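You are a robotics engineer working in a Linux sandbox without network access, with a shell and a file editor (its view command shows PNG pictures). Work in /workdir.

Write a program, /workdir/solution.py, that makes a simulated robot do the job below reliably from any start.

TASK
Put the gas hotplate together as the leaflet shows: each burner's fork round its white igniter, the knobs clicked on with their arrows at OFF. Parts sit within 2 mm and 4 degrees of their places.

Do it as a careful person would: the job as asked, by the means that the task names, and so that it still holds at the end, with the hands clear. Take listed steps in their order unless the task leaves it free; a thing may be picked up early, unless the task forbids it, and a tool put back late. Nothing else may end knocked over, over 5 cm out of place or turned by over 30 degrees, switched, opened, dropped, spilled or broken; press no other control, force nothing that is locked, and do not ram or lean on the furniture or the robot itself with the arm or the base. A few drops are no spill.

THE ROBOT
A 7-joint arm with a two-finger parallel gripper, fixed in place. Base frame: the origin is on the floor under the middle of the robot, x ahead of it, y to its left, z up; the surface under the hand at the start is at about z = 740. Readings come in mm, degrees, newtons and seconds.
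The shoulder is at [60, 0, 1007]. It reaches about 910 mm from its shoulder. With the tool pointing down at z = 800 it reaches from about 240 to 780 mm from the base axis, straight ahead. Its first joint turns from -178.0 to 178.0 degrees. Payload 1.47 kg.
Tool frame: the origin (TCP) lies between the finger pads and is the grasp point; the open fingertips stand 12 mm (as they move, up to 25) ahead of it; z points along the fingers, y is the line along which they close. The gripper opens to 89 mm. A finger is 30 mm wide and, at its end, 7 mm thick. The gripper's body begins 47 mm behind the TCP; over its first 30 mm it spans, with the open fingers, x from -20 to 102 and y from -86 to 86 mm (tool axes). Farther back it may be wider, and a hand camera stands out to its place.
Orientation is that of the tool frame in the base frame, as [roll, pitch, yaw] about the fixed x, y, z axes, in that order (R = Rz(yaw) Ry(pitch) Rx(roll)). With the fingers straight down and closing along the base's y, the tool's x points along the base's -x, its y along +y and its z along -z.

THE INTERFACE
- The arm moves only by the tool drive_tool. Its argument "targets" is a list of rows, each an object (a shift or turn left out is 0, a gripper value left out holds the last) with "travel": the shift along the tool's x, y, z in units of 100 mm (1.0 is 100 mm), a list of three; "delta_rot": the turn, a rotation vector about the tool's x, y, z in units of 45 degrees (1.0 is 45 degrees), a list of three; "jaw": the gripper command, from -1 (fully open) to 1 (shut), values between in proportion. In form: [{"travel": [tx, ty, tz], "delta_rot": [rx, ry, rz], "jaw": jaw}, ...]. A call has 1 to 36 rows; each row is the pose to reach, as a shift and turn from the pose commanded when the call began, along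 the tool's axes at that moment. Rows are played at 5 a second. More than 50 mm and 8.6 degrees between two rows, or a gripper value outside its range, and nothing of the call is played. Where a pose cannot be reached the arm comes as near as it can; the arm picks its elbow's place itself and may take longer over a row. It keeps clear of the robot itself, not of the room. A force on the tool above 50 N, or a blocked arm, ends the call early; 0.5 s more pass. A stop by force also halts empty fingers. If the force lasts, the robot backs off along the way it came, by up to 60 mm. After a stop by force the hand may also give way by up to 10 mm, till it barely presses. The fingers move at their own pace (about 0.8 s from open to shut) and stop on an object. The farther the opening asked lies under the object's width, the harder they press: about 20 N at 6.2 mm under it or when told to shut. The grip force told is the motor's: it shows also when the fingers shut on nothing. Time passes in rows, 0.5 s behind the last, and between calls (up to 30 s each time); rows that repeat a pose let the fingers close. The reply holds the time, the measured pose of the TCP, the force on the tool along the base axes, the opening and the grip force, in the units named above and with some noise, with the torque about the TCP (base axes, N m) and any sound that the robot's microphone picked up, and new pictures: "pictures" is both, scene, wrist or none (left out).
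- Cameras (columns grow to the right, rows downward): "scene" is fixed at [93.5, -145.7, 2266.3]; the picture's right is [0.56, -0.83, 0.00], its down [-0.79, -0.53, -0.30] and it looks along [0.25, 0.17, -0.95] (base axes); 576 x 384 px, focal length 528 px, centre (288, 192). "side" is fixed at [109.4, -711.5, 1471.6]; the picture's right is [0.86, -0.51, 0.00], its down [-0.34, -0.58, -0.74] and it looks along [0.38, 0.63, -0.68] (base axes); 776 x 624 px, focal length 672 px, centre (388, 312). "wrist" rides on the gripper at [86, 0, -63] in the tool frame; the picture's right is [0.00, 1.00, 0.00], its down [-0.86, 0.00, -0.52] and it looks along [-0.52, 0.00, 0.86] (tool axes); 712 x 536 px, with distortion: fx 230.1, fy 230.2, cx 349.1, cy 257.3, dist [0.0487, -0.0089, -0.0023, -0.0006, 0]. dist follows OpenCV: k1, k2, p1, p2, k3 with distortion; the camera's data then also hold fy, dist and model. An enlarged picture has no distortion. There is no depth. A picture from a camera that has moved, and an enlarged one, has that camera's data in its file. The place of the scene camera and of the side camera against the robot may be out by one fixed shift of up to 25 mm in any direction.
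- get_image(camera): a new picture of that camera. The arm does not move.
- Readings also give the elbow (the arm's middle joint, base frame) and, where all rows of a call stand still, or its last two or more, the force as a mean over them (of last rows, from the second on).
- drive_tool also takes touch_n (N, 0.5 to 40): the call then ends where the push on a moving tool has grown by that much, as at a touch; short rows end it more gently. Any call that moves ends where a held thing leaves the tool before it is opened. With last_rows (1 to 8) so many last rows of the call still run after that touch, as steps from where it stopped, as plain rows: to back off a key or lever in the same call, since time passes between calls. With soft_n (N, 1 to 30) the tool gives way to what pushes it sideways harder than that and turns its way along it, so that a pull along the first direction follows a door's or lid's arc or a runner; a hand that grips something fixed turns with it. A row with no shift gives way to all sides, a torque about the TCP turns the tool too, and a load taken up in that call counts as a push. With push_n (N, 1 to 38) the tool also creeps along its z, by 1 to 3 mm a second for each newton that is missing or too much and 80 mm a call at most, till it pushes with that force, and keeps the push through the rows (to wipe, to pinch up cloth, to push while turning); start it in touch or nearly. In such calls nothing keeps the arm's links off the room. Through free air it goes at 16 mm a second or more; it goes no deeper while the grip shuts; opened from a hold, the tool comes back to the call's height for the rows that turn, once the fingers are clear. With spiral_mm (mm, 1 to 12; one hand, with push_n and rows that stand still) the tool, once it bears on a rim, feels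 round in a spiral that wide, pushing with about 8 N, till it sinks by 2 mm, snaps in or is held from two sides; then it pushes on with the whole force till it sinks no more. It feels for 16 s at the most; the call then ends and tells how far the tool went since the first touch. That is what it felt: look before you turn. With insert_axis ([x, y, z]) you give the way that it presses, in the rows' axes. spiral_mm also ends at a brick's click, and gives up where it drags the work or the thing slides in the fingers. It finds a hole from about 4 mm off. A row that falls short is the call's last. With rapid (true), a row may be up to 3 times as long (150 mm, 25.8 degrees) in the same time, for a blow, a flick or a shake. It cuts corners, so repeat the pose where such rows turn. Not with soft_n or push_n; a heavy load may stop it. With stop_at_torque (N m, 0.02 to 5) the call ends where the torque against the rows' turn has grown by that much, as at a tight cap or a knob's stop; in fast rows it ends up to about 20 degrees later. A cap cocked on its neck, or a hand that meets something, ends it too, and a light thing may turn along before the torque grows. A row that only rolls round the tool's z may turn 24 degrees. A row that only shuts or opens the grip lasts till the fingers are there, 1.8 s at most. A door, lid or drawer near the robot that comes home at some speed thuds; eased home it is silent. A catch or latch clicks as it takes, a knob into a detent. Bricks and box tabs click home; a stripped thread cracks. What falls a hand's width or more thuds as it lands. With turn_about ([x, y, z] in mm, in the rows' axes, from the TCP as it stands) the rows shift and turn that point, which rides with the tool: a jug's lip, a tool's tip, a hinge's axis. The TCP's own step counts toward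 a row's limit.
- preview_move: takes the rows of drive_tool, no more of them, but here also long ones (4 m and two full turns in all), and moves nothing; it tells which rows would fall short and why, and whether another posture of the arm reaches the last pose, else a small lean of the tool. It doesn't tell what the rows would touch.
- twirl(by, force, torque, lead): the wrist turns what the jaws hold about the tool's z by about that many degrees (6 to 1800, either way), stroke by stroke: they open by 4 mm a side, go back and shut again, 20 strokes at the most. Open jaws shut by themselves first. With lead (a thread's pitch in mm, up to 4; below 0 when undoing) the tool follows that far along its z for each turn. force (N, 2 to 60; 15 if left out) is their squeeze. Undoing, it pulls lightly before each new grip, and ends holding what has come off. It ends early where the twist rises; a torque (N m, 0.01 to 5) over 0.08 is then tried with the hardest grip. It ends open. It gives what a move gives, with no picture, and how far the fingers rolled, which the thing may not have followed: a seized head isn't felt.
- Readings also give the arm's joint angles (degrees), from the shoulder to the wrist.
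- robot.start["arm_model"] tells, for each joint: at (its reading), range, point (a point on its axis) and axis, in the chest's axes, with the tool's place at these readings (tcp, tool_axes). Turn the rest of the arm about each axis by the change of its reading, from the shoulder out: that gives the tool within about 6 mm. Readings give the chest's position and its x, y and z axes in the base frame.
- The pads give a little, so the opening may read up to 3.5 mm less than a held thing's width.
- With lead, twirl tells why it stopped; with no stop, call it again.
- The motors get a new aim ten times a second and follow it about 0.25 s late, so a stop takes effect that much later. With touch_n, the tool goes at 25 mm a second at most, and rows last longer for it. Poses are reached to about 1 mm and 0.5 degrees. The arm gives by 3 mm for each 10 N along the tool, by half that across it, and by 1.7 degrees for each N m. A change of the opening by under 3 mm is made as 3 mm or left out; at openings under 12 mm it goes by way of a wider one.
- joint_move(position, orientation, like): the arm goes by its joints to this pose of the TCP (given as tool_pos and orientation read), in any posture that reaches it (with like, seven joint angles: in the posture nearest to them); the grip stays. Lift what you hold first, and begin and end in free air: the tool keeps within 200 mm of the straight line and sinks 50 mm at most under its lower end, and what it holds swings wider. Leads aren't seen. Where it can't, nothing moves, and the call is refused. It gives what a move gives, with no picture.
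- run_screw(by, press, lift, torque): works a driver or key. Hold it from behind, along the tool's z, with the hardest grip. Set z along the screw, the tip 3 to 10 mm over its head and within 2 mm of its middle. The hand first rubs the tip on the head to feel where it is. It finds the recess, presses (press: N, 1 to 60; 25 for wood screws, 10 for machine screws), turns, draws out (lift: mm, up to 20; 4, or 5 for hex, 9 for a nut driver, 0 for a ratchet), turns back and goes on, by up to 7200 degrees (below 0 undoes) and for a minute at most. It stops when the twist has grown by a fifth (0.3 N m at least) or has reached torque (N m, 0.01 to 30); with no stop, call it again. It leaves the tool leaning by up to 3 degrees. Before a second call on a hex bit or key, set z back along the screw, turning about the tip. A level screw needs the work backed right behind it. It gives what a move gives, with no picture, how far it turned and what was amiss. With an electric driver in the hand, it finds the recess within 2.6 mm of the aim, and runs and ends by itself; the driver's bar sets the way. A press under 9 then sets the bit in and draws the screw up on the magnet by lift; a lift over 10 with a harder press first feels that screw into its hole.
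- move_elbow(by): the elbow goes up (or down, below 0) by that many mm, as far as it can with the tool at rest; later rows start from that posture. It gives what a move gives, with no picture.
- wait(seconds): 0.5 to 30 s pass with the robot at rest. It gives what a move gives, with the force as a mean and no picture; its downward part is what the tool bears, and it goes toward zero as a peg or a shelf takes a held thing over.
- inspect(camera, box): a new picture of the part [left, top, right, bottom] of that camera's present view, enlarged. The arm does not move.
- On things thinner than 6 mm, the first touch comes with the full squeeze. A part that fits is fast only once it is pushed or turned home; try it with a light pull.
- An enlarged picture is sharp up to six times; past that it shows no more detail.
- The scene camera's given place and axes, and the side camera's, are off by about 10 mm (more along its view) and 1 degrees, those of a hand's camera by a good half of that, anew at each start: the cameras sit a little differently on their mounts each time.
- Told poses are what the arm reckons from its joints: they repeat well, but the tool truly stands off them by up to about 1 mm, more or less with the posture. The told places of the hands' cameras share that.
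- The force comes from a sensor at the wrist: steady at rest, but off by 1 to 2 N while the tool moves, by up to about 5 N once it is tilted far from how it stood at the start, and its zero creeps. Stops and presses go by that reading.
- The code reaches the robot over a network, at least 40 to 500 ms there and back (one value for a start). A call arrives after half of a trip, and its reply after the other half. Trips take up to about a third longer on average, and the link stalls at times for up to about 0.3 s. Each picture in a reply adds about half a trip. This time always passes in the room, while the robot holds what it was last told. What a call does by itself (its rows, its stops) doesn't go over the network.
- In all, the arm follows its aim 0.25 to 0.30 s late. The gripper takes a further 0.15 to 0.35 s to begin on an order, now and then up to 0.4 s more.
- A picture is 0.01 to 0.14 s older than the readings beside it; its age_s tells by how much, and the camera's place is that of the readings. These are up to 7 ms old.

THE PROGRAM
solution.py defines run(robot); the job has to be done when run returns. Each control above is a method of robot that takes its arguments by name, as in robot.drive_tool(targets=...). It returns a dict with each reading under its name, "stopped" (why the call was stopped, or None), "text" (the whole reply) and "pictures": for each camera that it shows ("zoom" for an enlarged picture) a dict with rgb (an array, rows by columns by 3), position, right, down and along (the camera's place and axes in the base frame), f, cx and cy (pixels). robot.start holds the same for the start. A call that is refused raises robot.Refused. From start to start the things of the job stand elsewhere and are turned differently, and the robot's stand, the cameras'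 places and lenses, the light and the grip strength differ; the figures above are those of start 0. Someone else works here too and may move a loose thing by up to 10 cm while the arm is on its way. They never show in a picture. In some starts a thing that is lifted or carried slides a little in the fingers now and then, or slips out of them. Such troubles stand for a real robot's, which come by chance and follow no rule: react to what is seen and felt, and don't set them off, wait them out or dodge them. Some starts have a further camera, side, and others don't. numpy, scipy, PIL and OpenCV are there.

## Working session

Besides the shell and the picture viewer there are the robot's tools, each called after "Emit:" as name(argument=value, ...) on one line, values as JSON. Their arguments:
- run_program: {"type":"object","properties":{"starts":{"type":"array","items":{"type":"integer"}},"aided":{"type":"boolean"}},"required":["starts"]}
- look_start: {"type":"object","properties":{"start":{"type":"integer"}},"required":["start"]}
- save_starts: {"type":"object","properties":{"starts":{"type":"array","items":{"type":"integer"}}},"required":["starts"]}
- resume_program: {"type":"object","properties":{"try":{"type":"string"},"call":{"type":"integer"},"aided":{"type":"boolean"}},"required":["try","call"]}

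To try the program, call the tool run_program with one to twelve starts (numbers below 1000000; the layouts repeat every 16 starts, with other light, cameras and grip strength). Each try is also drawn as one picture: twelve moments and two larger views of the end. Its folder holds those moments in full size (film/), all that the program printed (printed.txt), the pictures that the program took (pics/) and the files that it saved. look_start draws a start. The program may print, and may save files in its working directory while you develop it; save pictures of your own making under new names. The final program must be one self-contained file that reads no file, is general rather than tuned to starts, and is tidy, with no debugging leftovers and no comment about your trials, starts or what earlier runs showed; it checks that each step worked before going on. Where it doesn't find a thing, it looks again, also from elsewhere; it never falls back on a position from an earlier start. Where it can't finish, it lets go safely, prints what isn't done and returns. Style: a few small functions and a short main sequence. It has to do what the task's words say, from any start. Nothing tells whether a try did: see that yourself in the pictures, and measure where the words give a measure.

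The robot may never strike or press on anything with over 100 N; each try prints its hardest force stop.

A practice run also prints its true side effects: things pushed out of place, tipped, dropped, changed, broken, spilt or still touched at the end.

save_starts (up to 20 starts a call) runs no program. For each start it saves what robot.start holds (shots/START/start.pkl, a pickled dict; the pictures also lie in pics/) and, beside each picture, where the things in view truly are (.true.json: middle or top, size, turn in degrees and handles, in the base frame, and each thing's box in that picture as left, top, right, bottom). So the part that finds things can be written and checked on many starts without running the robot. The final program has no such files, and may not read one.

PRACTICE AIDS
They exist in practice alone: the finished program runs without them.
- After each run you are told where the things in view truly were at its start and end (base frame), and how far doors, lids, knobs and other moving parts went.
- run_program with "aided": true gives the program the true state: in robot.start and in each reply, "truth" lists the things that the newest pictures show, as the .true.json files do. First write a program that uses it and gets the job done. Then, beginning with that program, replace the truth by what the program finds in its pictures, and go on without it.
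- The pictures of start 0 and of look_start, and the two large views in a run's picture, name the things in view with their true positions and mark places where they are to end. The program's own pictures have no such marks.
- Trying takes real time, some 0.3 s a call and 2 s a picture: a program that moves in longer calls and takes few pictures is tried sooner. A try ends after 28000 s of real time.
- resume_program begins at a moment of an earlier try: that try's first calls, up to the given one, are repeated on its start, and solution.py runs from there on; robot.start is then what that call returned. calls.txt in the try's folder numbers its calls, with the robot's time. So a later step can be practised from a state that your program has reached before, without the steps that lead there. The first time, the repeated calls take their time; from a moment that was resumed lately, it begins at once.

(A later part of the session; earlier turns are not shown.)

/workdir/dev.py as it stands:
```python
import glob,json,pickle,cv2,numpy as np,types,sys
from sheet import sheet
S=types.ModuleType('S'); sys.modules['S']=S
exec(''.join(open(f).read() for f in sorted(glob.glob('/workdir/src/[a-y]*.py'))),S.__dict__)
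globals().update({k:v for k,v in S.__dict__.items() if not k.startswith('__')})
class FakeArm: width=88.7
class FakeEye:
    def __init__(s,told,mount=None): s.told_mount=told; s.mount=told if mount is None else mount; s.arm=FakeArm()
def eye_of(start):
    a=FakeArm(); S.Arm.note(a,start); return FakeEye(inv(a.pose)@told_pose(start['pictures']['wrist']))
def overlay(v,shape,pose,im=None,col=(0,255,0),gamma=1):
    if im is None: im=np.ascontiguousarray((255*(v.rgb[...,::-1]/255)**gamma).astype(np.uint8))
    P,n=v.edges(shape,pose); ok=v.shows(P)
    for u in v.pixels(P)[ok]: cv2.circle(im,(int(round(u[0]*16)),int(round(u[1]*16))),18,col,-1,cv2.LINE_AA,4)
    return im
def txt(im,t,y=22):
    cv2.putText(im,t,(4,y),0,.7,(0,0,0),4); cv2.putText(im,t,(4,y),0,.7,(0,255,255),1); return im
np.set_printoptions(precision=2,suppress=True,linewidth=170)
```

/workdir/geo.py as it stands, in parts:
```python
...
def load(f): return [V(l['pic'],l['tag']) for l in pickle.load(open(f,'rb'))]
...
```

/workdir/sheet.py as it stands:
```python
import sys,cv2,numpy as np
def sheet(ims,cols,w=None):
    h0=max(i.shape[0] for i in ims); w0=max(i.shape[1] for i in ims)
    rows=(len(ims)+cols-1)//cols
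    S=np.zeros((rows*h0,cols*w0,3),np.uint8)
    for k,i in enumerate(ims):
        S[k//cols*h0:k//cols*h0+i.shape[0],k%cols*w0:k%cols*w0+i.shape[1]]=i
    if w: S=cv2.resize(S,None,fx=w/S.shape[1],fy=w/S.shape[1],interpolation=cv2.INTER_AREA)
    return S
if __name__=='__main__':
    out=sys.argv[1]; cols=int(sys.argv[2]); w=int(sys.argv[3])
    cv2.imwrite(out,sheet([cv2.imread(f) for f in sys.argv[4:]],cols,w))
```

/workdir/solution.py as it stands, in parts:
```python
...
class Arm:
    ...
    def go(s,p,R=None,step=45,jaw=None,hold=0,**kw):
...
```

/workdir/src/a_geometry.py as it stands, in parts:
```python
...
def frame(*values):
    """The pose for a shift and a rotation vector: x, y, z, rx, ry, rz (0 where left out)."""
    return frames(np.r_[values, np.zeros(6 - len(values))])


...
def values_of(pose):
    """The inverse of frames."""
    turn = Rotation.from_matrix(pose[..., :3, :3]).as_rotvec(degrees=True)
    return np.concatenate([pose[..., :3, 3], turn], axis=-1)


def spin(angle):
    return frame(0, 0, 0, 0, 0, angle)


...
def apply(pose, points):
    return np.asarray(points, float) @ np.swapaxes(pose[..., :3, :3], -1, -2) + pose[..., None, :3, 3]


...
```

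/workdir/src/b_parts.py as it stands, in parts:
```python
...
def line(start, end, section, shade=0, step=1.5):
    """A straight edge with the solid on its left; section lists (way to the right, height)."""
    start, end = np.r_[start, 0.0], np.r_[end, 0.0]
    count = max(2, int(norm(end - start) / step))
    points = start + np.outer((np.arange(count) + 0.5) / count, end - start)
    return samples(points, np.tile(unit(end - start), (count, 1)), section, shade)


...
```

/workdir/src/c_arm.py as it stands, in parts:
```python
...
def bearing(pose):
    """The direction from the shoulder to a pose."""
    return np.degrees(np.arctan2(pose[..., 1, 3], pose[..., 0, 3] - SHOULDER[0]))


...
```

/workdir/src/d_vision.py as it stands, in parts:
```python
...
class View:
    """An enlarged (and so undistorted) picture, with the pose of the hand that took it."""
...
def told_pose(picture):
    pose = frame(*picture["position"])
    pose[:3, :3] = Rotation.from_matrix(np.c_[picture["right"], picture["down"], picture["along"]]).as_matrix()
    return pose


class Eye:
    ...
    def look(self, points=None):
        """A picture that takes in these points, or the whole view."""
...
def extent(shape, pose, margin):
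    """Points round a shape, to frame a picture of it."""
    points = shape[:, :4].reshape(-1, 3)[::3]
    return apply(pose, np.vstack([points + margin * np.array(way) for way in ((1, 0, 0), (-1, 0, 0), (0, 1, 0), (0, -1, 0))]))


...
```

View /workdir/v/a.png

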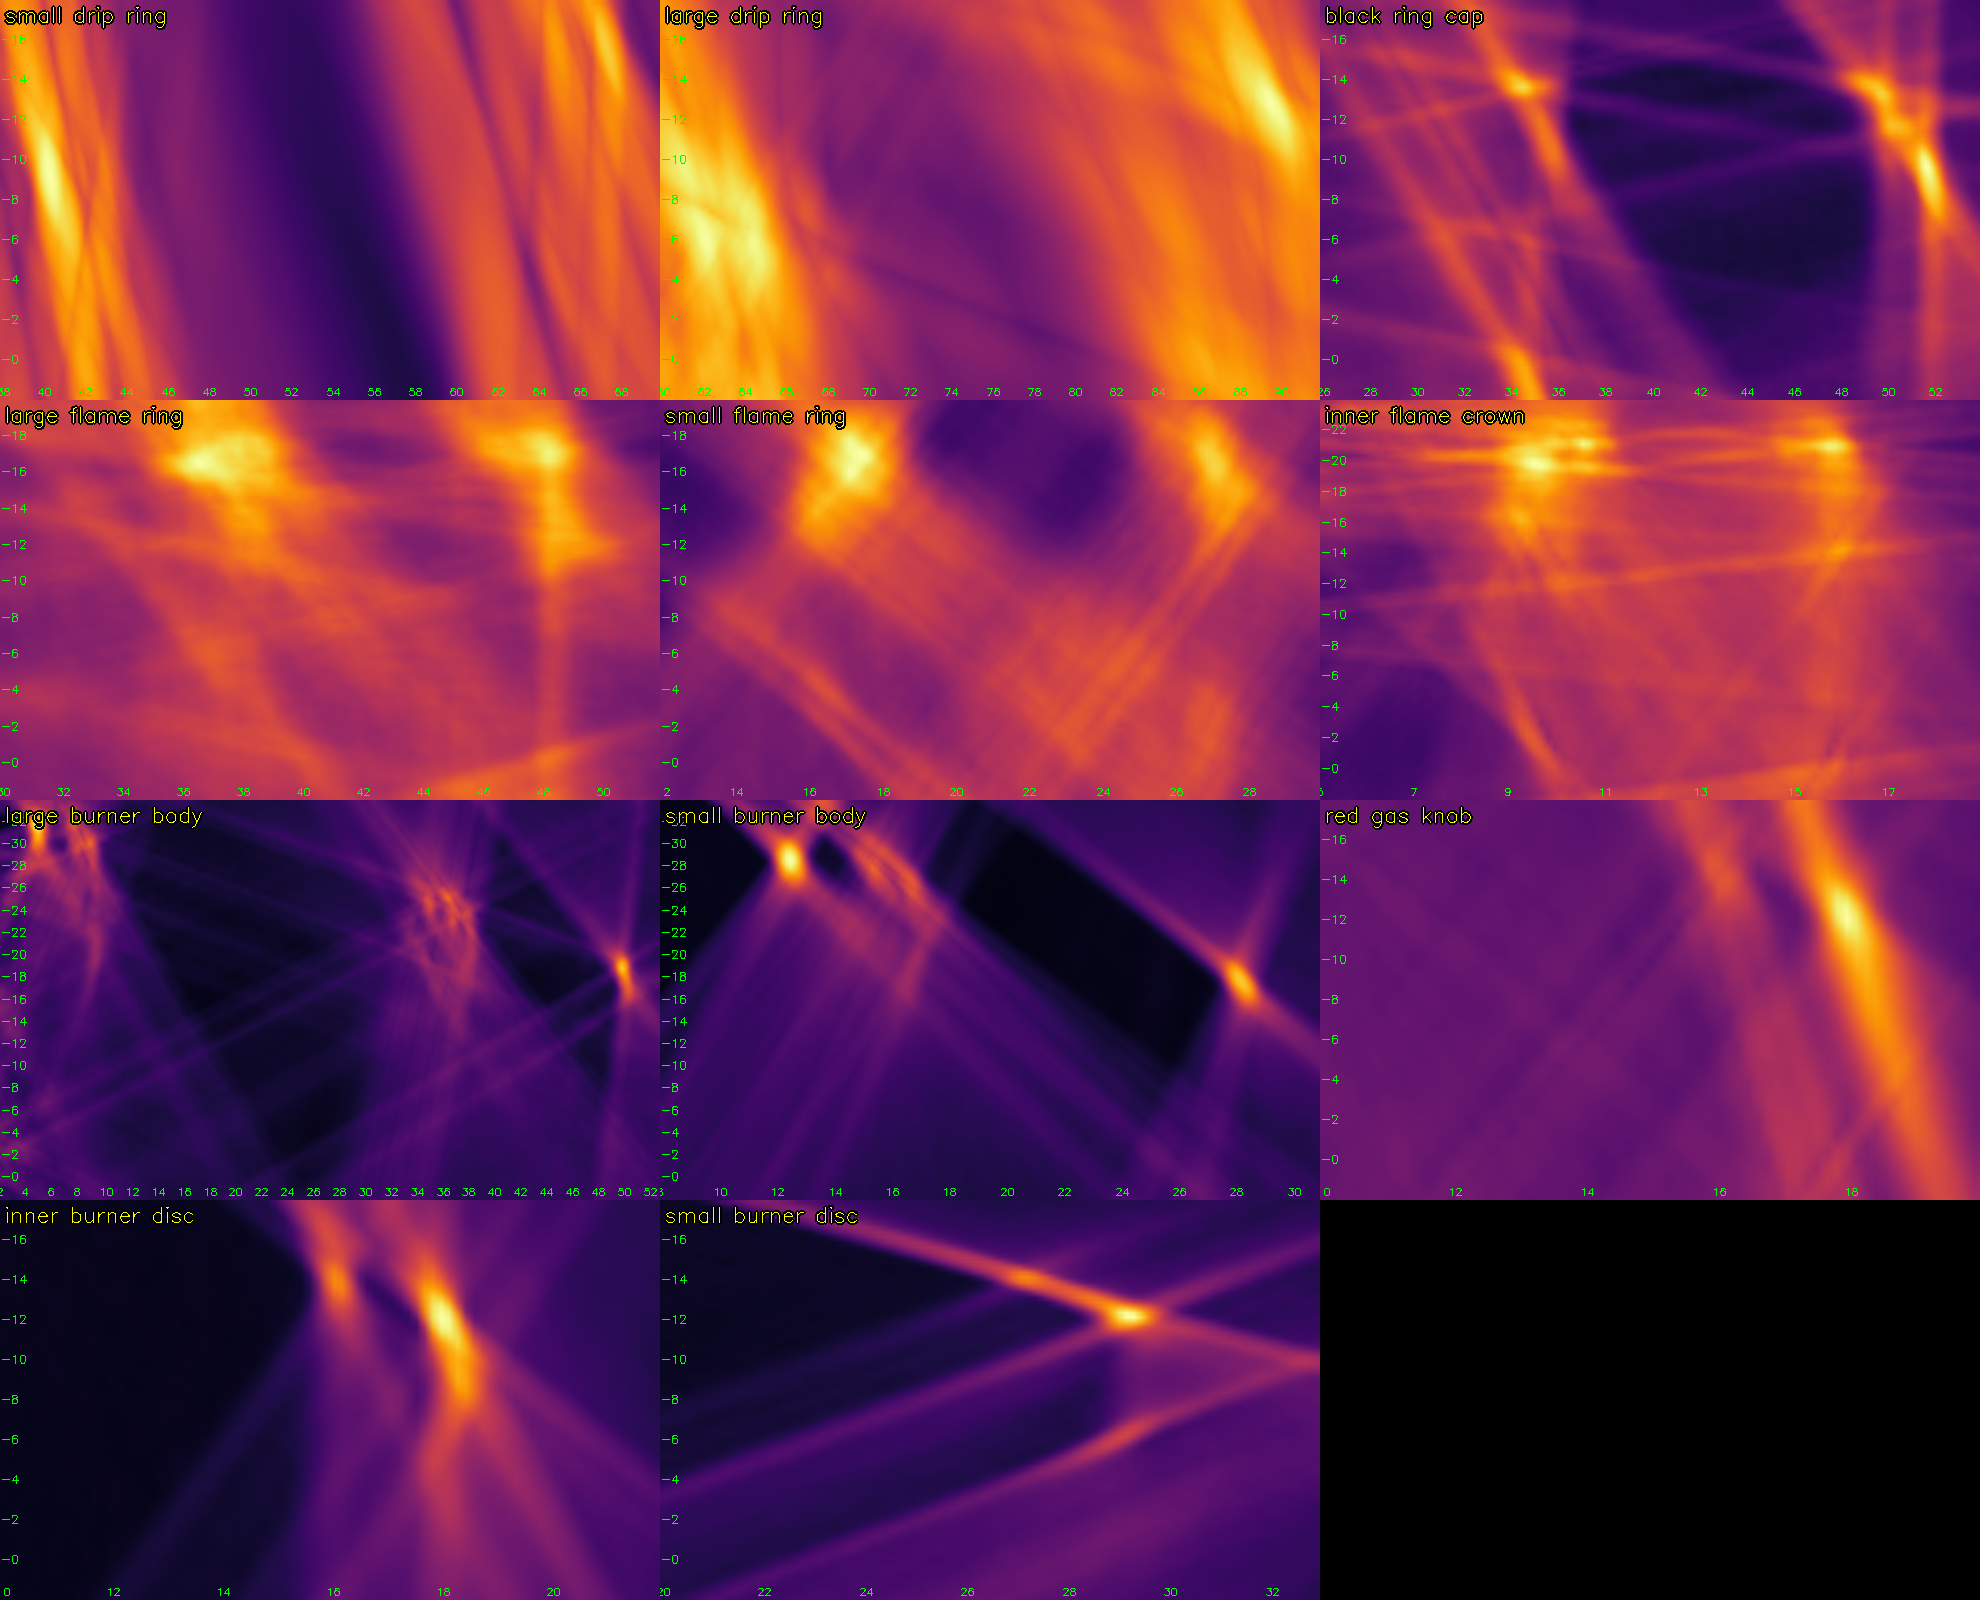

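```bash
cd /workdir; cat > t8.py <<'E'
from dev import *
ims=[]
def truth(s):
    out={}
    best=[]
    for c in('scene','side','wrist'):
        try: T=json.load(open(f'shots/{s}/pics/000_{c}.true.json'))['things']
        except: continue
        for t in T:
            if not any(b['name']==t['name'] and b['centre']==t['centre'] for b in best): best.append(t)
    return best
if __name__=='__main__':
  for s in range(16):
    st=pickle.load(open(f'shots/{s}/start.pkl','rb')); p=st['pictures']['scene']; C=told_pose(p)
    X,Y=np.meshgrid(np.arange(1150,100,-3.),np.arange(800,-700,-3.),indexing='ij')
    q=apply(inv(C),np.c_[X.ravel(),Y.ravel(),0*X.ravel()+740]); uv=(np.array([p['cx'],p['cy']])+p['f']*q[:,:2]/q[:,2:]).reshape(*X.shape,2).astype(np.float32)
    im=cv2.remap(p['rgb'][...,::-1].copy(),uv,None,cv2.INTER_CUBIC)
    for x in(800,850,900): cv2.line(im,(0,(1150-x)//3),(499,(1150-x)//3),(0,255,0),1)
    for y in(-200,0,200,400): cv2.line(im,((800-y)//3,0),((800-y)//3,130),(0,255,0),1)
    ims.append(txt(im,str(s)+str(list(st['pictures']))))
    T=truth(s); f=lambda t:'%d/%d'%(np.hypot(t['centre'][0]-60,t['centre'][1]),t['yaw'])
    g=lambda n:' '.join(f(t) for t in T if n in t['name'])
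    print(s,len(T),'base',g('base'),'| bodies',g('body'),'| knobs',g('knob'),'| grates',g('grate'),'| drip',g('drip'),'|',g('large flame'),g('ring cap'),st['tool_pos'])
  cv2.imwrite('v/a.png',sheet(ims,4))
E
python t8.py; python - <<'E'
import pickle
s=pickle.load(open('/workdir/shots/1/start.pkl','rb')); print(s['arm_model']); print([k for k in s])
E
```

```text
0 16 base 385/88 | bodies 752/108 780/107 | knobs 499/69 452/-137 520/150 | grates 823/-175 595/-91 | drip 618/97 376/-86 | 642/-90 683/-101 [413.2, 208.6, 1059.7]
1 16 base 371/-89 | bodies 686/-77 665/-66 | knobs 527/173 676/39 580/15 | grates 845/-155 565/-104 | drip 543/-94 391/-91 | 673/-89 674/-3 [442.3, 137.2, 1043.3]
2 16 base 375/-89 | bodies 720/-87 682/-175 | knobs 423/-103 564/29 506/104 | grates 862/-121 560/-87 | drip 637/-109 361/-81 | 646/-98 626/-158 [351.0, -227.7, 1094.8]
3 16 base 384/-91 | bodies 706/-67 659/-97 | knobs 488/71 568/45 538/-42 | grates 793/-65 701/-98 | drip 559/-120 469/-91 | 635/-89 635/-85 [377.3, 104.1, 1116.1]
4 16 base 388/-91 | bodies 682/-65 718/-34 | knobs 485/-178 605/49 594/-26 | grates 781/-133 564/-97 | drip 546/-77 393/-108 | 651/-87 662/88 [390.4, 23.4, 1076.3]
5 16 base 366/-92 | bodies 670/-169 822/153 | knobs 522/91 627/-165 529/56 | grates 749/118 671/57 | drip 546/178 429/-22 | 638/-100 662/-179 [427.8, -319.6, 1063.9]
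6 16 base 365/-88 | bodies 695/118 666/-111 | knobs 549/-37 617/-46 587/-115 | grates 703/-175 725/-1 | drip 481/-91 418/-102 | 613/-91 669/-125 [425.8, 4.2, 1110.7]
7 16 base 391/-90 | bodies 693/-72 673/96 | knobs 644/40 550/25 670/-31 | grates 822/68 601/-84 | drip 530/-88 406/-1 | 658/-176 687/-86 [450.5, -65.1, 1053.6]
8 16 base 361/-92 | bodies 707/-81 651/-113 | knobs 552/179 661/-159 562/18 | grates 717/96 711/-90 | drip 543/22 446/-1 | 622/-96 690/-95 [427.7, 23.6, 1013.2]
9 16 base 391/-90 | bodies 713/-15 722/145 | knobs 507/-90 560/162 626/130 | grates 824/-98 554/-87 | drip 508/-82 389/-82 | 642/-82 649/-151 [428.9, -317.8, 1027.6]
10 16 base 392/-90 | bodies 711/-51 645/-34 | knobs 522/-2 460/132 614/-133 | grates 803/18 607/126 | drip 542/104 397/-89 | 658/-86 639/-80 [405.2, -228.6, 1068.0]
11 16 base 387/-90 | bodies 682/-78 687/-95 | knobs 604/95 681/22 680/-127 | grates 677/10 613/90 | drip 426/-86 480/-72 | 639/-84 647/-111 [485.8, -34.7, 1011.9]
12 16 base 372/-87 | bodies 681/-90 676/76 | knobs 551/-20 518/-75 577/28 | grates 782/21 635/-96 | drip 541/-70 425/1 | 641/-172 613/-91 [375.6, 112.2, 1113.2]
13 16 base 414/-90 | bodies 712/-53 710/83 | knobs 571/64 596/83 675/-167 | grates 819/-74 650/-106 | drip 550/-98 475/-91 | 681/-91 727/75 [431.5, 191.7, 1094.1]
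14 16 base 379/-89 | bodies 723/92 689/100 | knobs 536/12 429/77 497/-112 | grates 801/-167 583/-92 | drip 561/-99 634/-179 | 625/-97 671/-88 [516.8, 89.8, 1047.1]
15 16 base 381/-90 | bodies 704/-79 677/-7 | knobs 473/2 576/24 596/156 | grates 704/-90 556/-97 | drip 540/-83 378/-11 | 623/-92 688/158 [417.4, -108.5, 1078.1]
{'at': [50.7, -16.25, -27.07, 119.21, -7.66, 75.33, -153.4], 'range': [[-175.0, 175.0], [-116.0, 118.0], [-175.0, 175.0], [-3.0, 181.0], [-175.0, 175.0], [-95.0, 178.0], [-175.0, 175.0]], 'point': [[60.0, 0.0, 0.0], [60.0, 0.0, 0.0], [8.1, -63.4, 281.3], [55.0, -43.8, 294.4], [373.6, 103.4, 282.8], [373.6, 103.4, 282.8], [441.9, 137.3, 186.0]], 'axis': [[0.0, 0.0, 1.0], [-0.7738, 0.6334, 0.0], [-0.1772, -0.2165, 0.9601], [-0.4123, 0.9021, 0.1273], [0.8665, 0.4315, -0.251], [-0.4462, 0.8949, -0.0018], [0.0029, -0.0006, -1.0]], 'slides': [False, False, False, False, False, False, False], 'tcp': [442.3, 137.2, 36.2], 'tool_axes': [[-1.0, 0.0018, -0.0029], [0.0018, 1.0, -0.0005], [0.0029, -0.0006, -1.0]]}
['stopped', 'text', 'time', 'tool_pos', 'orientation', 'ft_force', 'torque', 'width', 'gripper_force', 'joint angles', 'elbow', 'chest position', 'chest axes', 'pictures', 'arm_model']
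```

View /workdir/v/a.png

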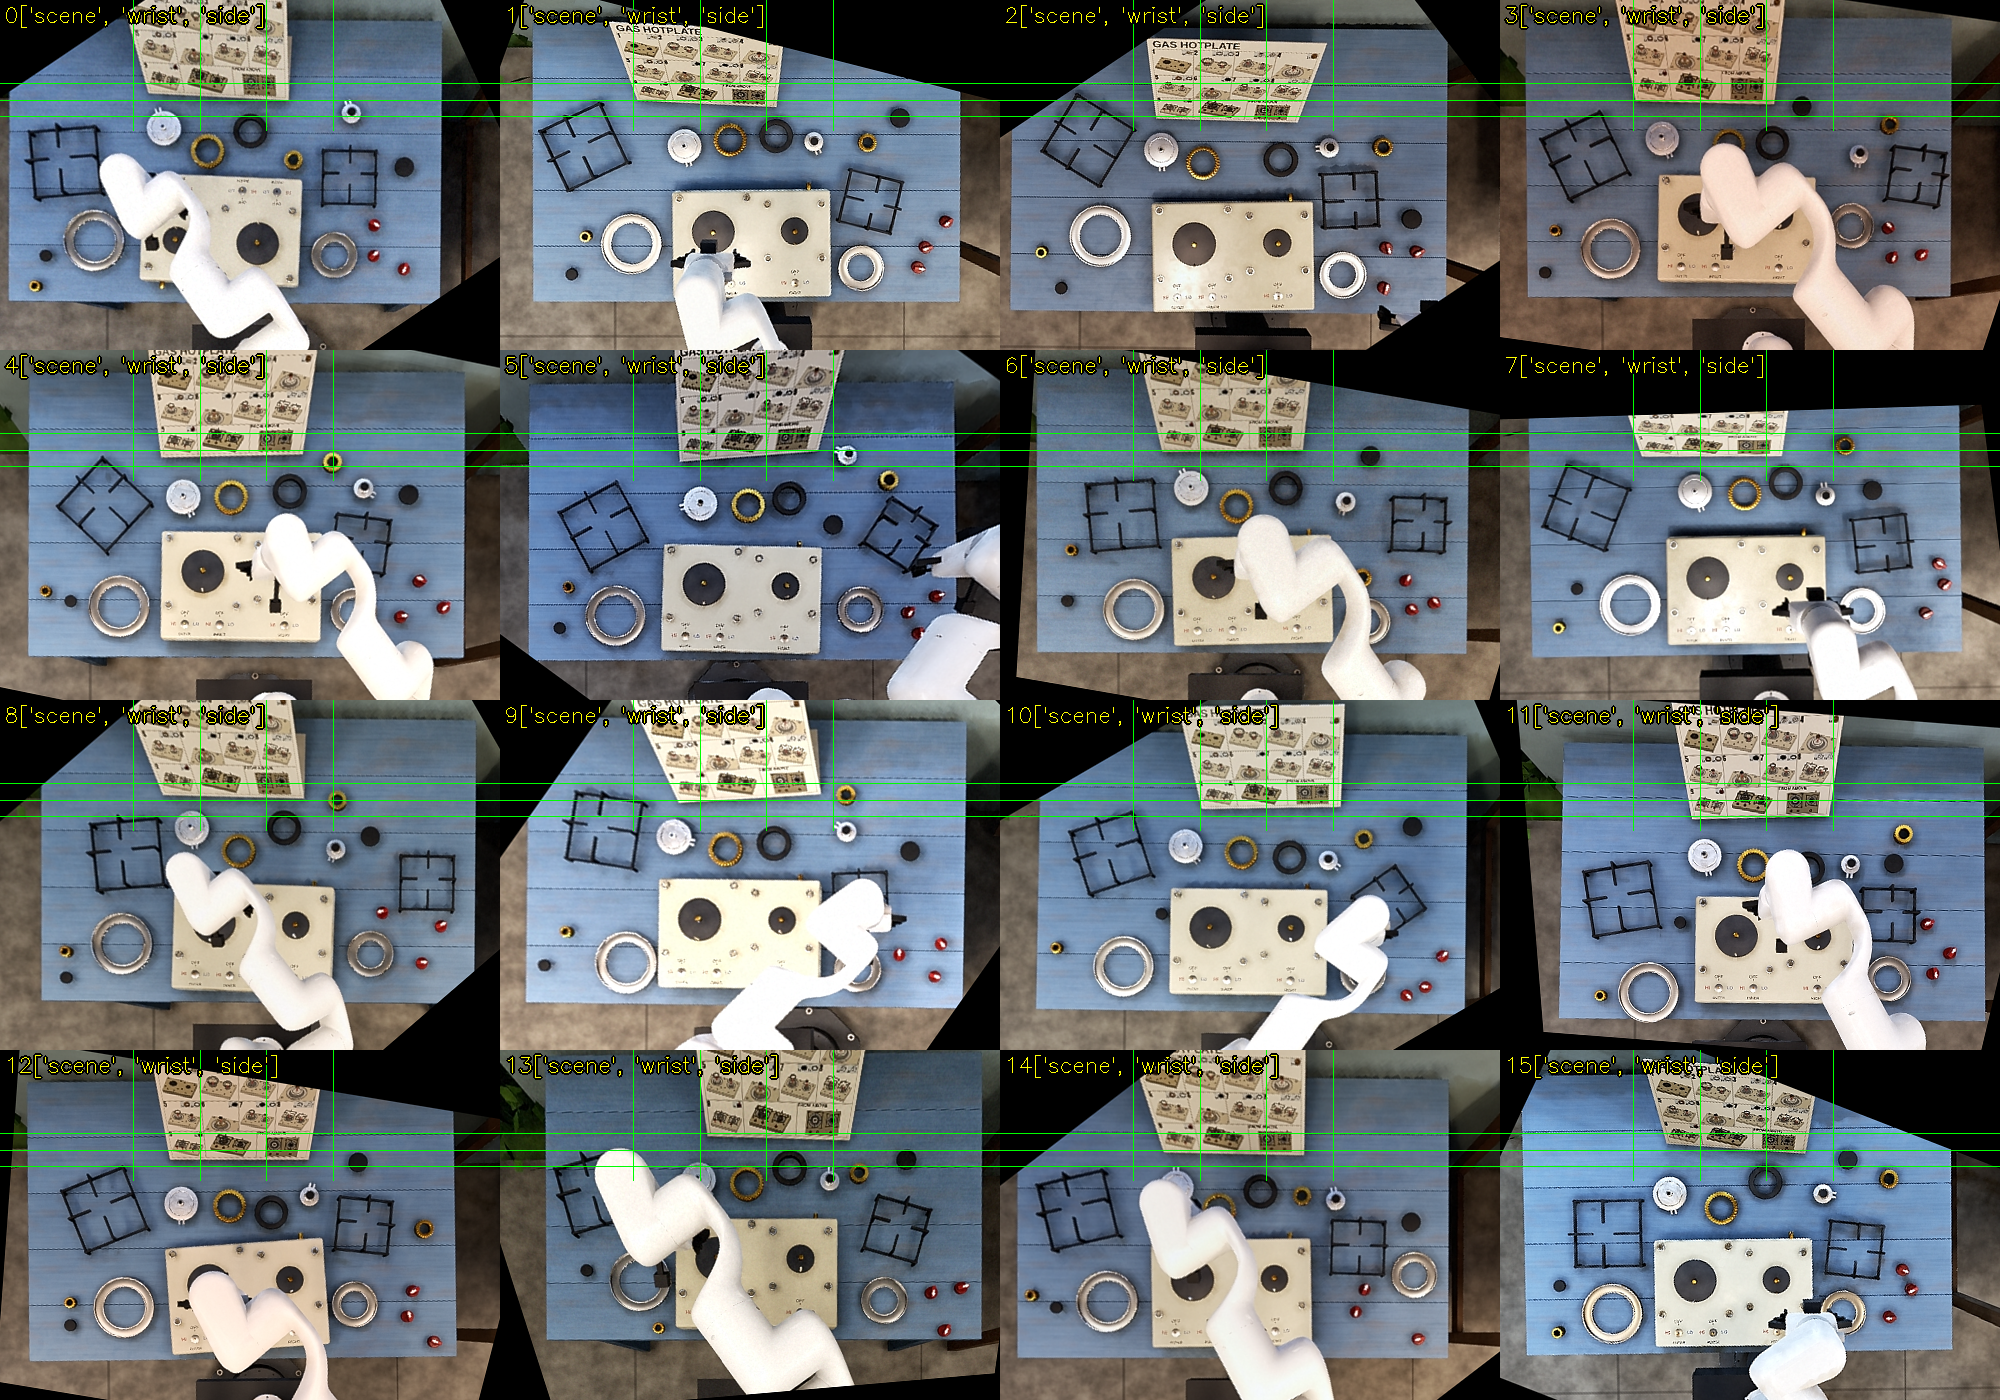

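```bash
cd /workdir; mkdir -p dbg; cat > dbg/survey.py <<'E'

import pickle
def hand_pose(point, roll=0, tilt=0):
    at = frame(*point)
    return at @ spin(bearing(at) + roll) @ frame(0, 0, 0, 180) @ frame(0, 0, 0, 0, tilt)
def run(robot):
    arm = Arm(robot); eye = Eye(robot, arm); log=[]; truth={}
    insp=robot.inspect
    def snap(tag,pts=None):
        v=eye.look(pts)
        log.append(dict(tag=tag,rgb=v.rgb.astype(np.uint8),focal=v.focal,centre=v.centre,tool=v.tool,width=v.width,told=eye.told_mount))
        r=arm.reply; print(tag,r['tool_pos'],r['joint angles'],r['elbow'],r['stopped'],r['time'],values_of(inv(arm.aim)@arm.pose).round(2))
    first=1 if bearing(arm.pose)>0 else -1
    for b in (55,28,0,-28,-55):
        b*=first
        arm.go(hand_pose((60+400*np.cos(np.radians(b)),400*np.sin(np.radians(b)),1060),0,25)); snap('survey')
    T=robot.get_image(camera='scene')['truth']
    t=[x for x in T if 'base' in x['name']][0]
    base=frame(*t['centre'][:2],800,0,0,t['yaw'])@frame(-110,28)
    mid=apply(base,[(110,0,0)])[0]
    for roll,tilt,h in ((0,35,130),(0,0,200),(-120,0,110),(-60,-20,130),(0,0,90),(60,-20,130),(120,0,110),(90,30,110)):
        arm.go(hand_pose(mid+h*UP,roll,tilt)); snap('cal',extent(PLATE_EDGES,base,15))
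    pickle.dump(dict(log=log,truth=T,base=base),open('log.pkl','wb'))
E
cat > build.sh <<'E'
#!/bin/bash
cd /workdir; cat src/[a-y]*.py "$@" > solution.py; python -m py_compile solution.py && wc -l solution.py
E
chmod +x build.sh; ./build.sh dbg/survey.py
```

```text
534 solution.py
```

Emit:
run_program(starts=[16,21], aided=true)

```text
start 16: the program ran to its end; ended at 39 s after 27 calls; force stops 0; side effects: none; picture: runs/009_start16/film.png
truly, at the start (base frame, mm): hotplate base middle [426.0, 122.0, 789.0], turned 88.0 degrees; large drip ring middle [411.0, 508.0, 747.0], turned 97.0 degrees; large burner body middle [750.0, 301.0, 756.0], turned 108.0 degrees; large flame ring middle [680.0, 170.0, 748.0], turned -90.0 degrees; black ring cap middle [742.0, 43.0, 747.0], turned -101.0 degrees; inner flame crown middle [274.0, 681.0, 750.0], turned -152.0 degrees; inner burner disc middle [365.0, 654.0, 747.0], turned 168.0 degrees; large grate middle [638.0, 587.0, 774.0], turned -175.0 degrees; small drip ring middle [372.0, -211.0, 747.0], turned -86.0 degrees; small burner body middle [797.0, -256.0, 755.0], turned 107.0 degrees; small flame ring middle [655.0, -87.0, 748.0], turned 162.0 degrees; small burner disc middle [637.0, -418.0, 747.0], turned 25.0 degrees; small grate middle [598.0, -252.0, 774.0], turned -91.0 degrees; red gas knob middle [332.0, -419.0, 754.0], turned 69.0 degrees; red gas knob middle [371.0, -328.0, 754.0], turned -137.0 degrees; red gas knob middle [463.0, -330.0, 754.0], turned 150.0 degrees
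truly, at the end (base frame, mm): hotplate base middle [426.0, 122.0, 789.0], turned 88.0 degrees; large drip ring middle [411.0, 508.0, 747.0], turned 97.0 degrees; large burner body middle [750.0, 301.0, 756.0], turned 108.0 degrees; large flame ring middle [680.0, 170.0, 748.0], turned -90.0 degrees; black ring cap middle [742.0, 43.0, 747.0], turned -101.0 degrees; inner flame crown middle [274.0, 681.0, 750.0], turned -152.0 degrees; inner burner disc middle [365.0, 654.0, 747.0], turned 168.0 degrees; large grate middle [638.0, 587.0, 774.0], turned -175.0 degrees; small drip ring middle [372.0, -211.0, 747.0], turned -86.0 degrees; small burner body middle [797.0, -256.0, 755.0], turned 107.0 degrees; small flame ring middle [655.0, -87.0, 748.0], turned 162.0 degrees; small burner disc middle [637.0, -418.0, 747.0], turned 25.0 degrees; small grate middle [598.0, -252.0, 774.0], turned -91.0 degrees; red gas knob middle [332.0, -419.0, 754.0], turned 69.0 degrees; red gas knob middle [371.0, -328.0, 754.0], turned -137.0 degrees; red gas knob middle [463.0, -330.0, 754.0], turned 150.0 degrees
survey [289.6, 326.9, 1059.5] [38.7, -35.8, 13.4, 141.6, 12.3, 48.8, -9.5] [-48.9, -71.9, 1274.9] None 4.8 [-0.52  0.43  0.17 -0.06  0.    0.14]
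survey [413.4, 187.9, 1060.3] [22.0, -34.8, 5.0, 141.7, 4.7, 47.9, -3.6] [-57.2, -41.9, 1276.9] None 6.5 [ 0.26  0.   -0.13  0.04  0.08  0.07]
survey [460.8, -0.3, 1059.7] [4.3, -34.6, -3.7, 141.7, -3.2, 47.9, 2.5] [-62.9, -13.0, 1278.0] None 8.4 [0.45 0.22 0.46 0.04 0.   0.07]
survey [413.9, -186.8, 1060.2] [-13.2, -35.4, -12.2, 141.3, -11.0, 48.9, 8.6] [-67.0, 17.9, 1276.0] None 10.9 [ 0.18 -0.91 -0.08  0.14 -0.08 -0.14]
survey [289.9, -327.3, 1060.2] [-30.3, -37.0, -20.1, 141.0, -18.8, 50.4, 14.7] [-68.1, 53.9, 1270.9] None 12.7 [ 0.05 -0.44 -0.14 -0.04 -0.07 -0.07]
cal [398.2, 122.1, 930.1] [22.5, -39.9, -5.0, 172.7, -9.5, 12.3, 6.2] [-75.1, -61.2, 1265.1] None 16.9 [-0.04  0.67 -0.12 -0.15 -0.07 -0.  ]
cal [398.2, 122.6, 999.2] [29.4, -22.8, -8.2, 133.7, -3.4, 68.9, 3.0] [6.0, -39.1, 1296.9] None 19.4 [ 0.03  0.31  0.6  -0.    0.   -0.01]
cal [398.3, 123.3, 908.9] [9.6, -17.0, 10.1, 144.1, 3.8, 52.9, 117.1] [23.0, 2.9, 1301.9] None 23.6 [-0.28 -0.17  0.82 -0.15 -0.    0.14]
cal [398.8, 122.4, 929.8] [17.1, -9.0, -6.2, 132.5, 15.5, 69.9, 43.9] [67.2, -4.1, 1304.9] None 26.5 [ 0.74 -0.05 -0.11  0.2   0.07 -0.08]
cal [397.8, 122.6, 889.9] [26.1, -15.2, -6.0, 146.3, -2.5, 48.7, 1.8] [38.0, -16.7, 1303.0] None 29.4 [-0.25  0.21  0.08 -0.22  0.08 -0.16]
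cal [397.8, 122.7, 930.1] [32.6, -8.9, -3.2, 132.2, -16.7, 70.6, -43.2] [66.9, 1.0, 1304.9] None 32.4 [-0.24 -0.12  0.01  0.1  -0.   -0.15]
cal [398.1, 123.1, 909.8] [39.3, -18.1, -18.7, 144.4, -7.2, 52.9, -114.2] [37.3, -41.0, 1301.1] None 36.1 [ 0.01  0.11  0.15 -0.08 -0.07 -0.01]
cal [397.6, 123.4, 910.2] [37.5, -13.3, -32.4, 141.5, 25.7, 60.0, -118.8] [58.0, -36.9, 1302.0] None 38.6 [ 0.43 -0.19  0.07 -0.07  0.08 -0.  ]

start 21: the program ran to its end; ended at 35 s after 27 calls; force stops 0; side effects: none; picture: runs/009_start21/film.png
truly, at the start (base frame, mm): hotplate base middle [418.0, 79.0, 789.0], turned -92.0 degrees; large drip ring middle [365.0, 453.0, 747.0], turned 178.0 degrees; large burner body middle [699.0, 203.0, 756.0], turned -169.0 degrees; large flame ring middle [696.0, 52.0, 748.0], turned -100.0 degrees; black ring cap middle [718.0, -73.0, 747.0], turned -179.0 degrees; inner flame crown middle [451.0, 594.0, 750.0], turned 125.0 degrees; inner burner disc middle [328.0, 622.0, 747.0], turned -24.0 degrees; large grate middle [630.0, 487.0, 774.0], turned 118.0 degrees; small drip ring middle [382.0, -284.0, 747.0], turned -22.0 degrees; small burner body middle [847.0, -240.0, 755.0], turned 153.0 degrees; small flame ring middle [771.0, -371.0, 748.0], turned 70.0 degrees; small burner disc middle [638.0, -205.0, 747.0], turned 98.0 degrees; small grate middle [602.0, -396.0, 774.0], turned 57.0 degrees; red gas knob middle [309.0, -459.0, 754.0], turned 91.0 degrees; red gas knob middle [421.0, -513.0, 754.0], turned -165.0 degrees; red gas knob middle [372.0, -428.0, 754.0], turned 56.0 degrees
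truly, at the end (base frame, mm): hotplate base middle [418.0, 79.0, 789.0], turned -92.0 degrees; large drip ring middle [365.0, 453.0, 747.0], turned 178.0 degrees; large burner body middle [699.0, 203.0, 756.0], turned -169.0 degrees; large flame ring middle [696.0, 52.0, 748.0], turned -100.0 degrees; black ring cap middle [718.0, -73.0, 747.0], turned -179.0 degrees; inner flame crown middle [451.0, 594.0, 750.0], turned 125.0 degrees; inner burner disc middle [328.0, 622.0, 747.0], turned -24.0 degrees; large grate middle [630.0, 487.0, 774.0], turned 118.0 degrees; small drip ring middle [382.0, -284.0, 747.0], turned -22.0 degrees; small burner body middle [847.0, -240.0, 755.0], turned 153.0 degrees; small flame ring middle [771.0, -371.0, 748.0], turned 70.0 degrees; small burner disc middle [638.0, -205.0, 747.0], turned 98.0 degrees; small grate middle [602.0, -396.0, 774.0], turned 57.0 degrees; red gas knob middle [309.0, -459.0, 754.0], turned 91.0 degrees; red gas knob middle [421.0, -513.0, 754.0], turned -165.0 degrees; red gas knob middle [372.0, -428.0, 754.0], turned 56.0 degrees
survey [289.3, 327.3, 1060.1] [48.5, -34.9, 5.3, 141.8, 5.2, 48.0, -4.1] [-26.2, -90.0, 1277.1] None 4.8 [-0.22  0.07 -0.19  0.15  0.07 -0.  ]
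survey [413.3, 187.6, 1059.9] [32.7, -34.7, -4.0, 141.6, -3.5, 48.1, 2.6] [-42.1, -70.0, 1278.1] None 6.7 [-0.02  0.17  0.07  0.03 -0.07 -0.07]
survey [459.7, -0.8, 1060.7] [14.4, -35.7, -12.1, 141.6, -10.9, 48.6, 8.4] [-62.0, -43.1, 1275.1] None 8.5 [ 0.02  0.6  -0.57  0.12  0.15  0.07]
survey [412.8, -187.8, 1061.2] [-2.7, -37.3, -20.5, 140.9, -19.3, 50.7, 15.0] [-79.0, -12.0, 1270.1] None 10.4 [ 0.16  0.14 -0.92 -0.09  0.   -0.14]
survey [288.6, -328.1, 1060.5] [-19.3, -40.1, -28.6, 140.3, -27.5, 53.2, 21.5] [-93.1, 26.9, 1260.8] None 12.2 [ 0.08  0.7  -0.38  0.01  0.    0.14]
cal [446.0, 78.5, 929.8] [19.0, -29.7, -12.4, 166.2, -21.6, 8.5, 15.2] [-30.8, -42.9, 1287.0] None 15.6 [-0.02 -0.35  0.17  0.03  0.   -0.04]
cal [446.1, 78.4, 1000.5] [32.7, -16.8, -19.1, 127.6, -5.9, 68.3, 5.2] [38.1, -34.8, 1301.9] None 17.3 [ 0.14 -0.26 -0.37 -0.    0.07  0.1 ]
cal [445.7, 78.2, 909.2] [17.1, -10.2, -5.4, 137.9, -1.3, 52.5, 121.1] [61.1, -4.8, 1305.1] None 21.1 [-0.06  0.24  0.6  -0.08  0.07  0.02]
cal [446.1, 78.0, 929.8] [20.4, -2.7, -17.3, 125.7, 15.8, 70.3, 44.7] [99.1, -2.0, 1301.9] None 24.0 [ 0.12 -0.05  0.12  0.08  0.    0.02]
cal [445.9, 78.4, 889.6] [24.6, -8.5, -12.9, 139.6, -2.5, 48.8, 1.8] [71.1, -7.9, 1304.0] None 26.9 [-0.   -0.29  0.3  -0.   -0.   -0.13]
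cal [445.7, 78.4, 930.3] [29.3, -2.6, -9.0, 125.5, -17.1, 70.8, -43.4] [97.8, 11.9, 1302.2] None 29.8 [ 0.11 -0.29 -0.28 -0.12 -0.15  0.09]
cal [446.2, 77.9, 910.0] [38.5, -11.5, -26.4, 137.8, -6.2, 52.7, -115.3] [64.9, -26.1, 1304.1] None 32.7 [-0.18  0.06 -0.    0.    0.07 -0.2 ]
cal [446.2, 77.4, 910.4] [34.5, -6.1, -37.1, 134.7, 29.1, 61.2, -120.2] [85.8, -19.9, 1303.0] None 35.1 [-0.27  0.07 -0.5   0.03 -0.15  0.08]
```

```bash
cd /workdir; sed -i '/r=arm.reply; print/d' dbg/survey.py; ./build.sh dbg/survey.py; cat > t9.py <<'E'
from dev import *
def views_of(log,eye=None):
    out=[]
    eye=eye or FakeEye(log[0]['told'])
    for l in log:
        v=View.__new__(View); v.rgb=l['rgb'].astype(np.float32); v.focal=l['focal']; v.centre=l['centre']; v.tool=l['tool']; v.width=l['width']; v.eye=eye; v.tag=l['tag']; v.rec=l; out.append(v)
    return out,eye
if __name__=='__main__':
    D=pickle.load(open('runs/009_start21/log.pkl','rb')); V,eye=views_of(D['log'])
    cv2.imwrite('v/a.png',sheet([v.rgb[...,::-1].astype(np.uint8) for v in V[:12]],4,2000))
E
python t9.py
```

```text
533 solution.py
```

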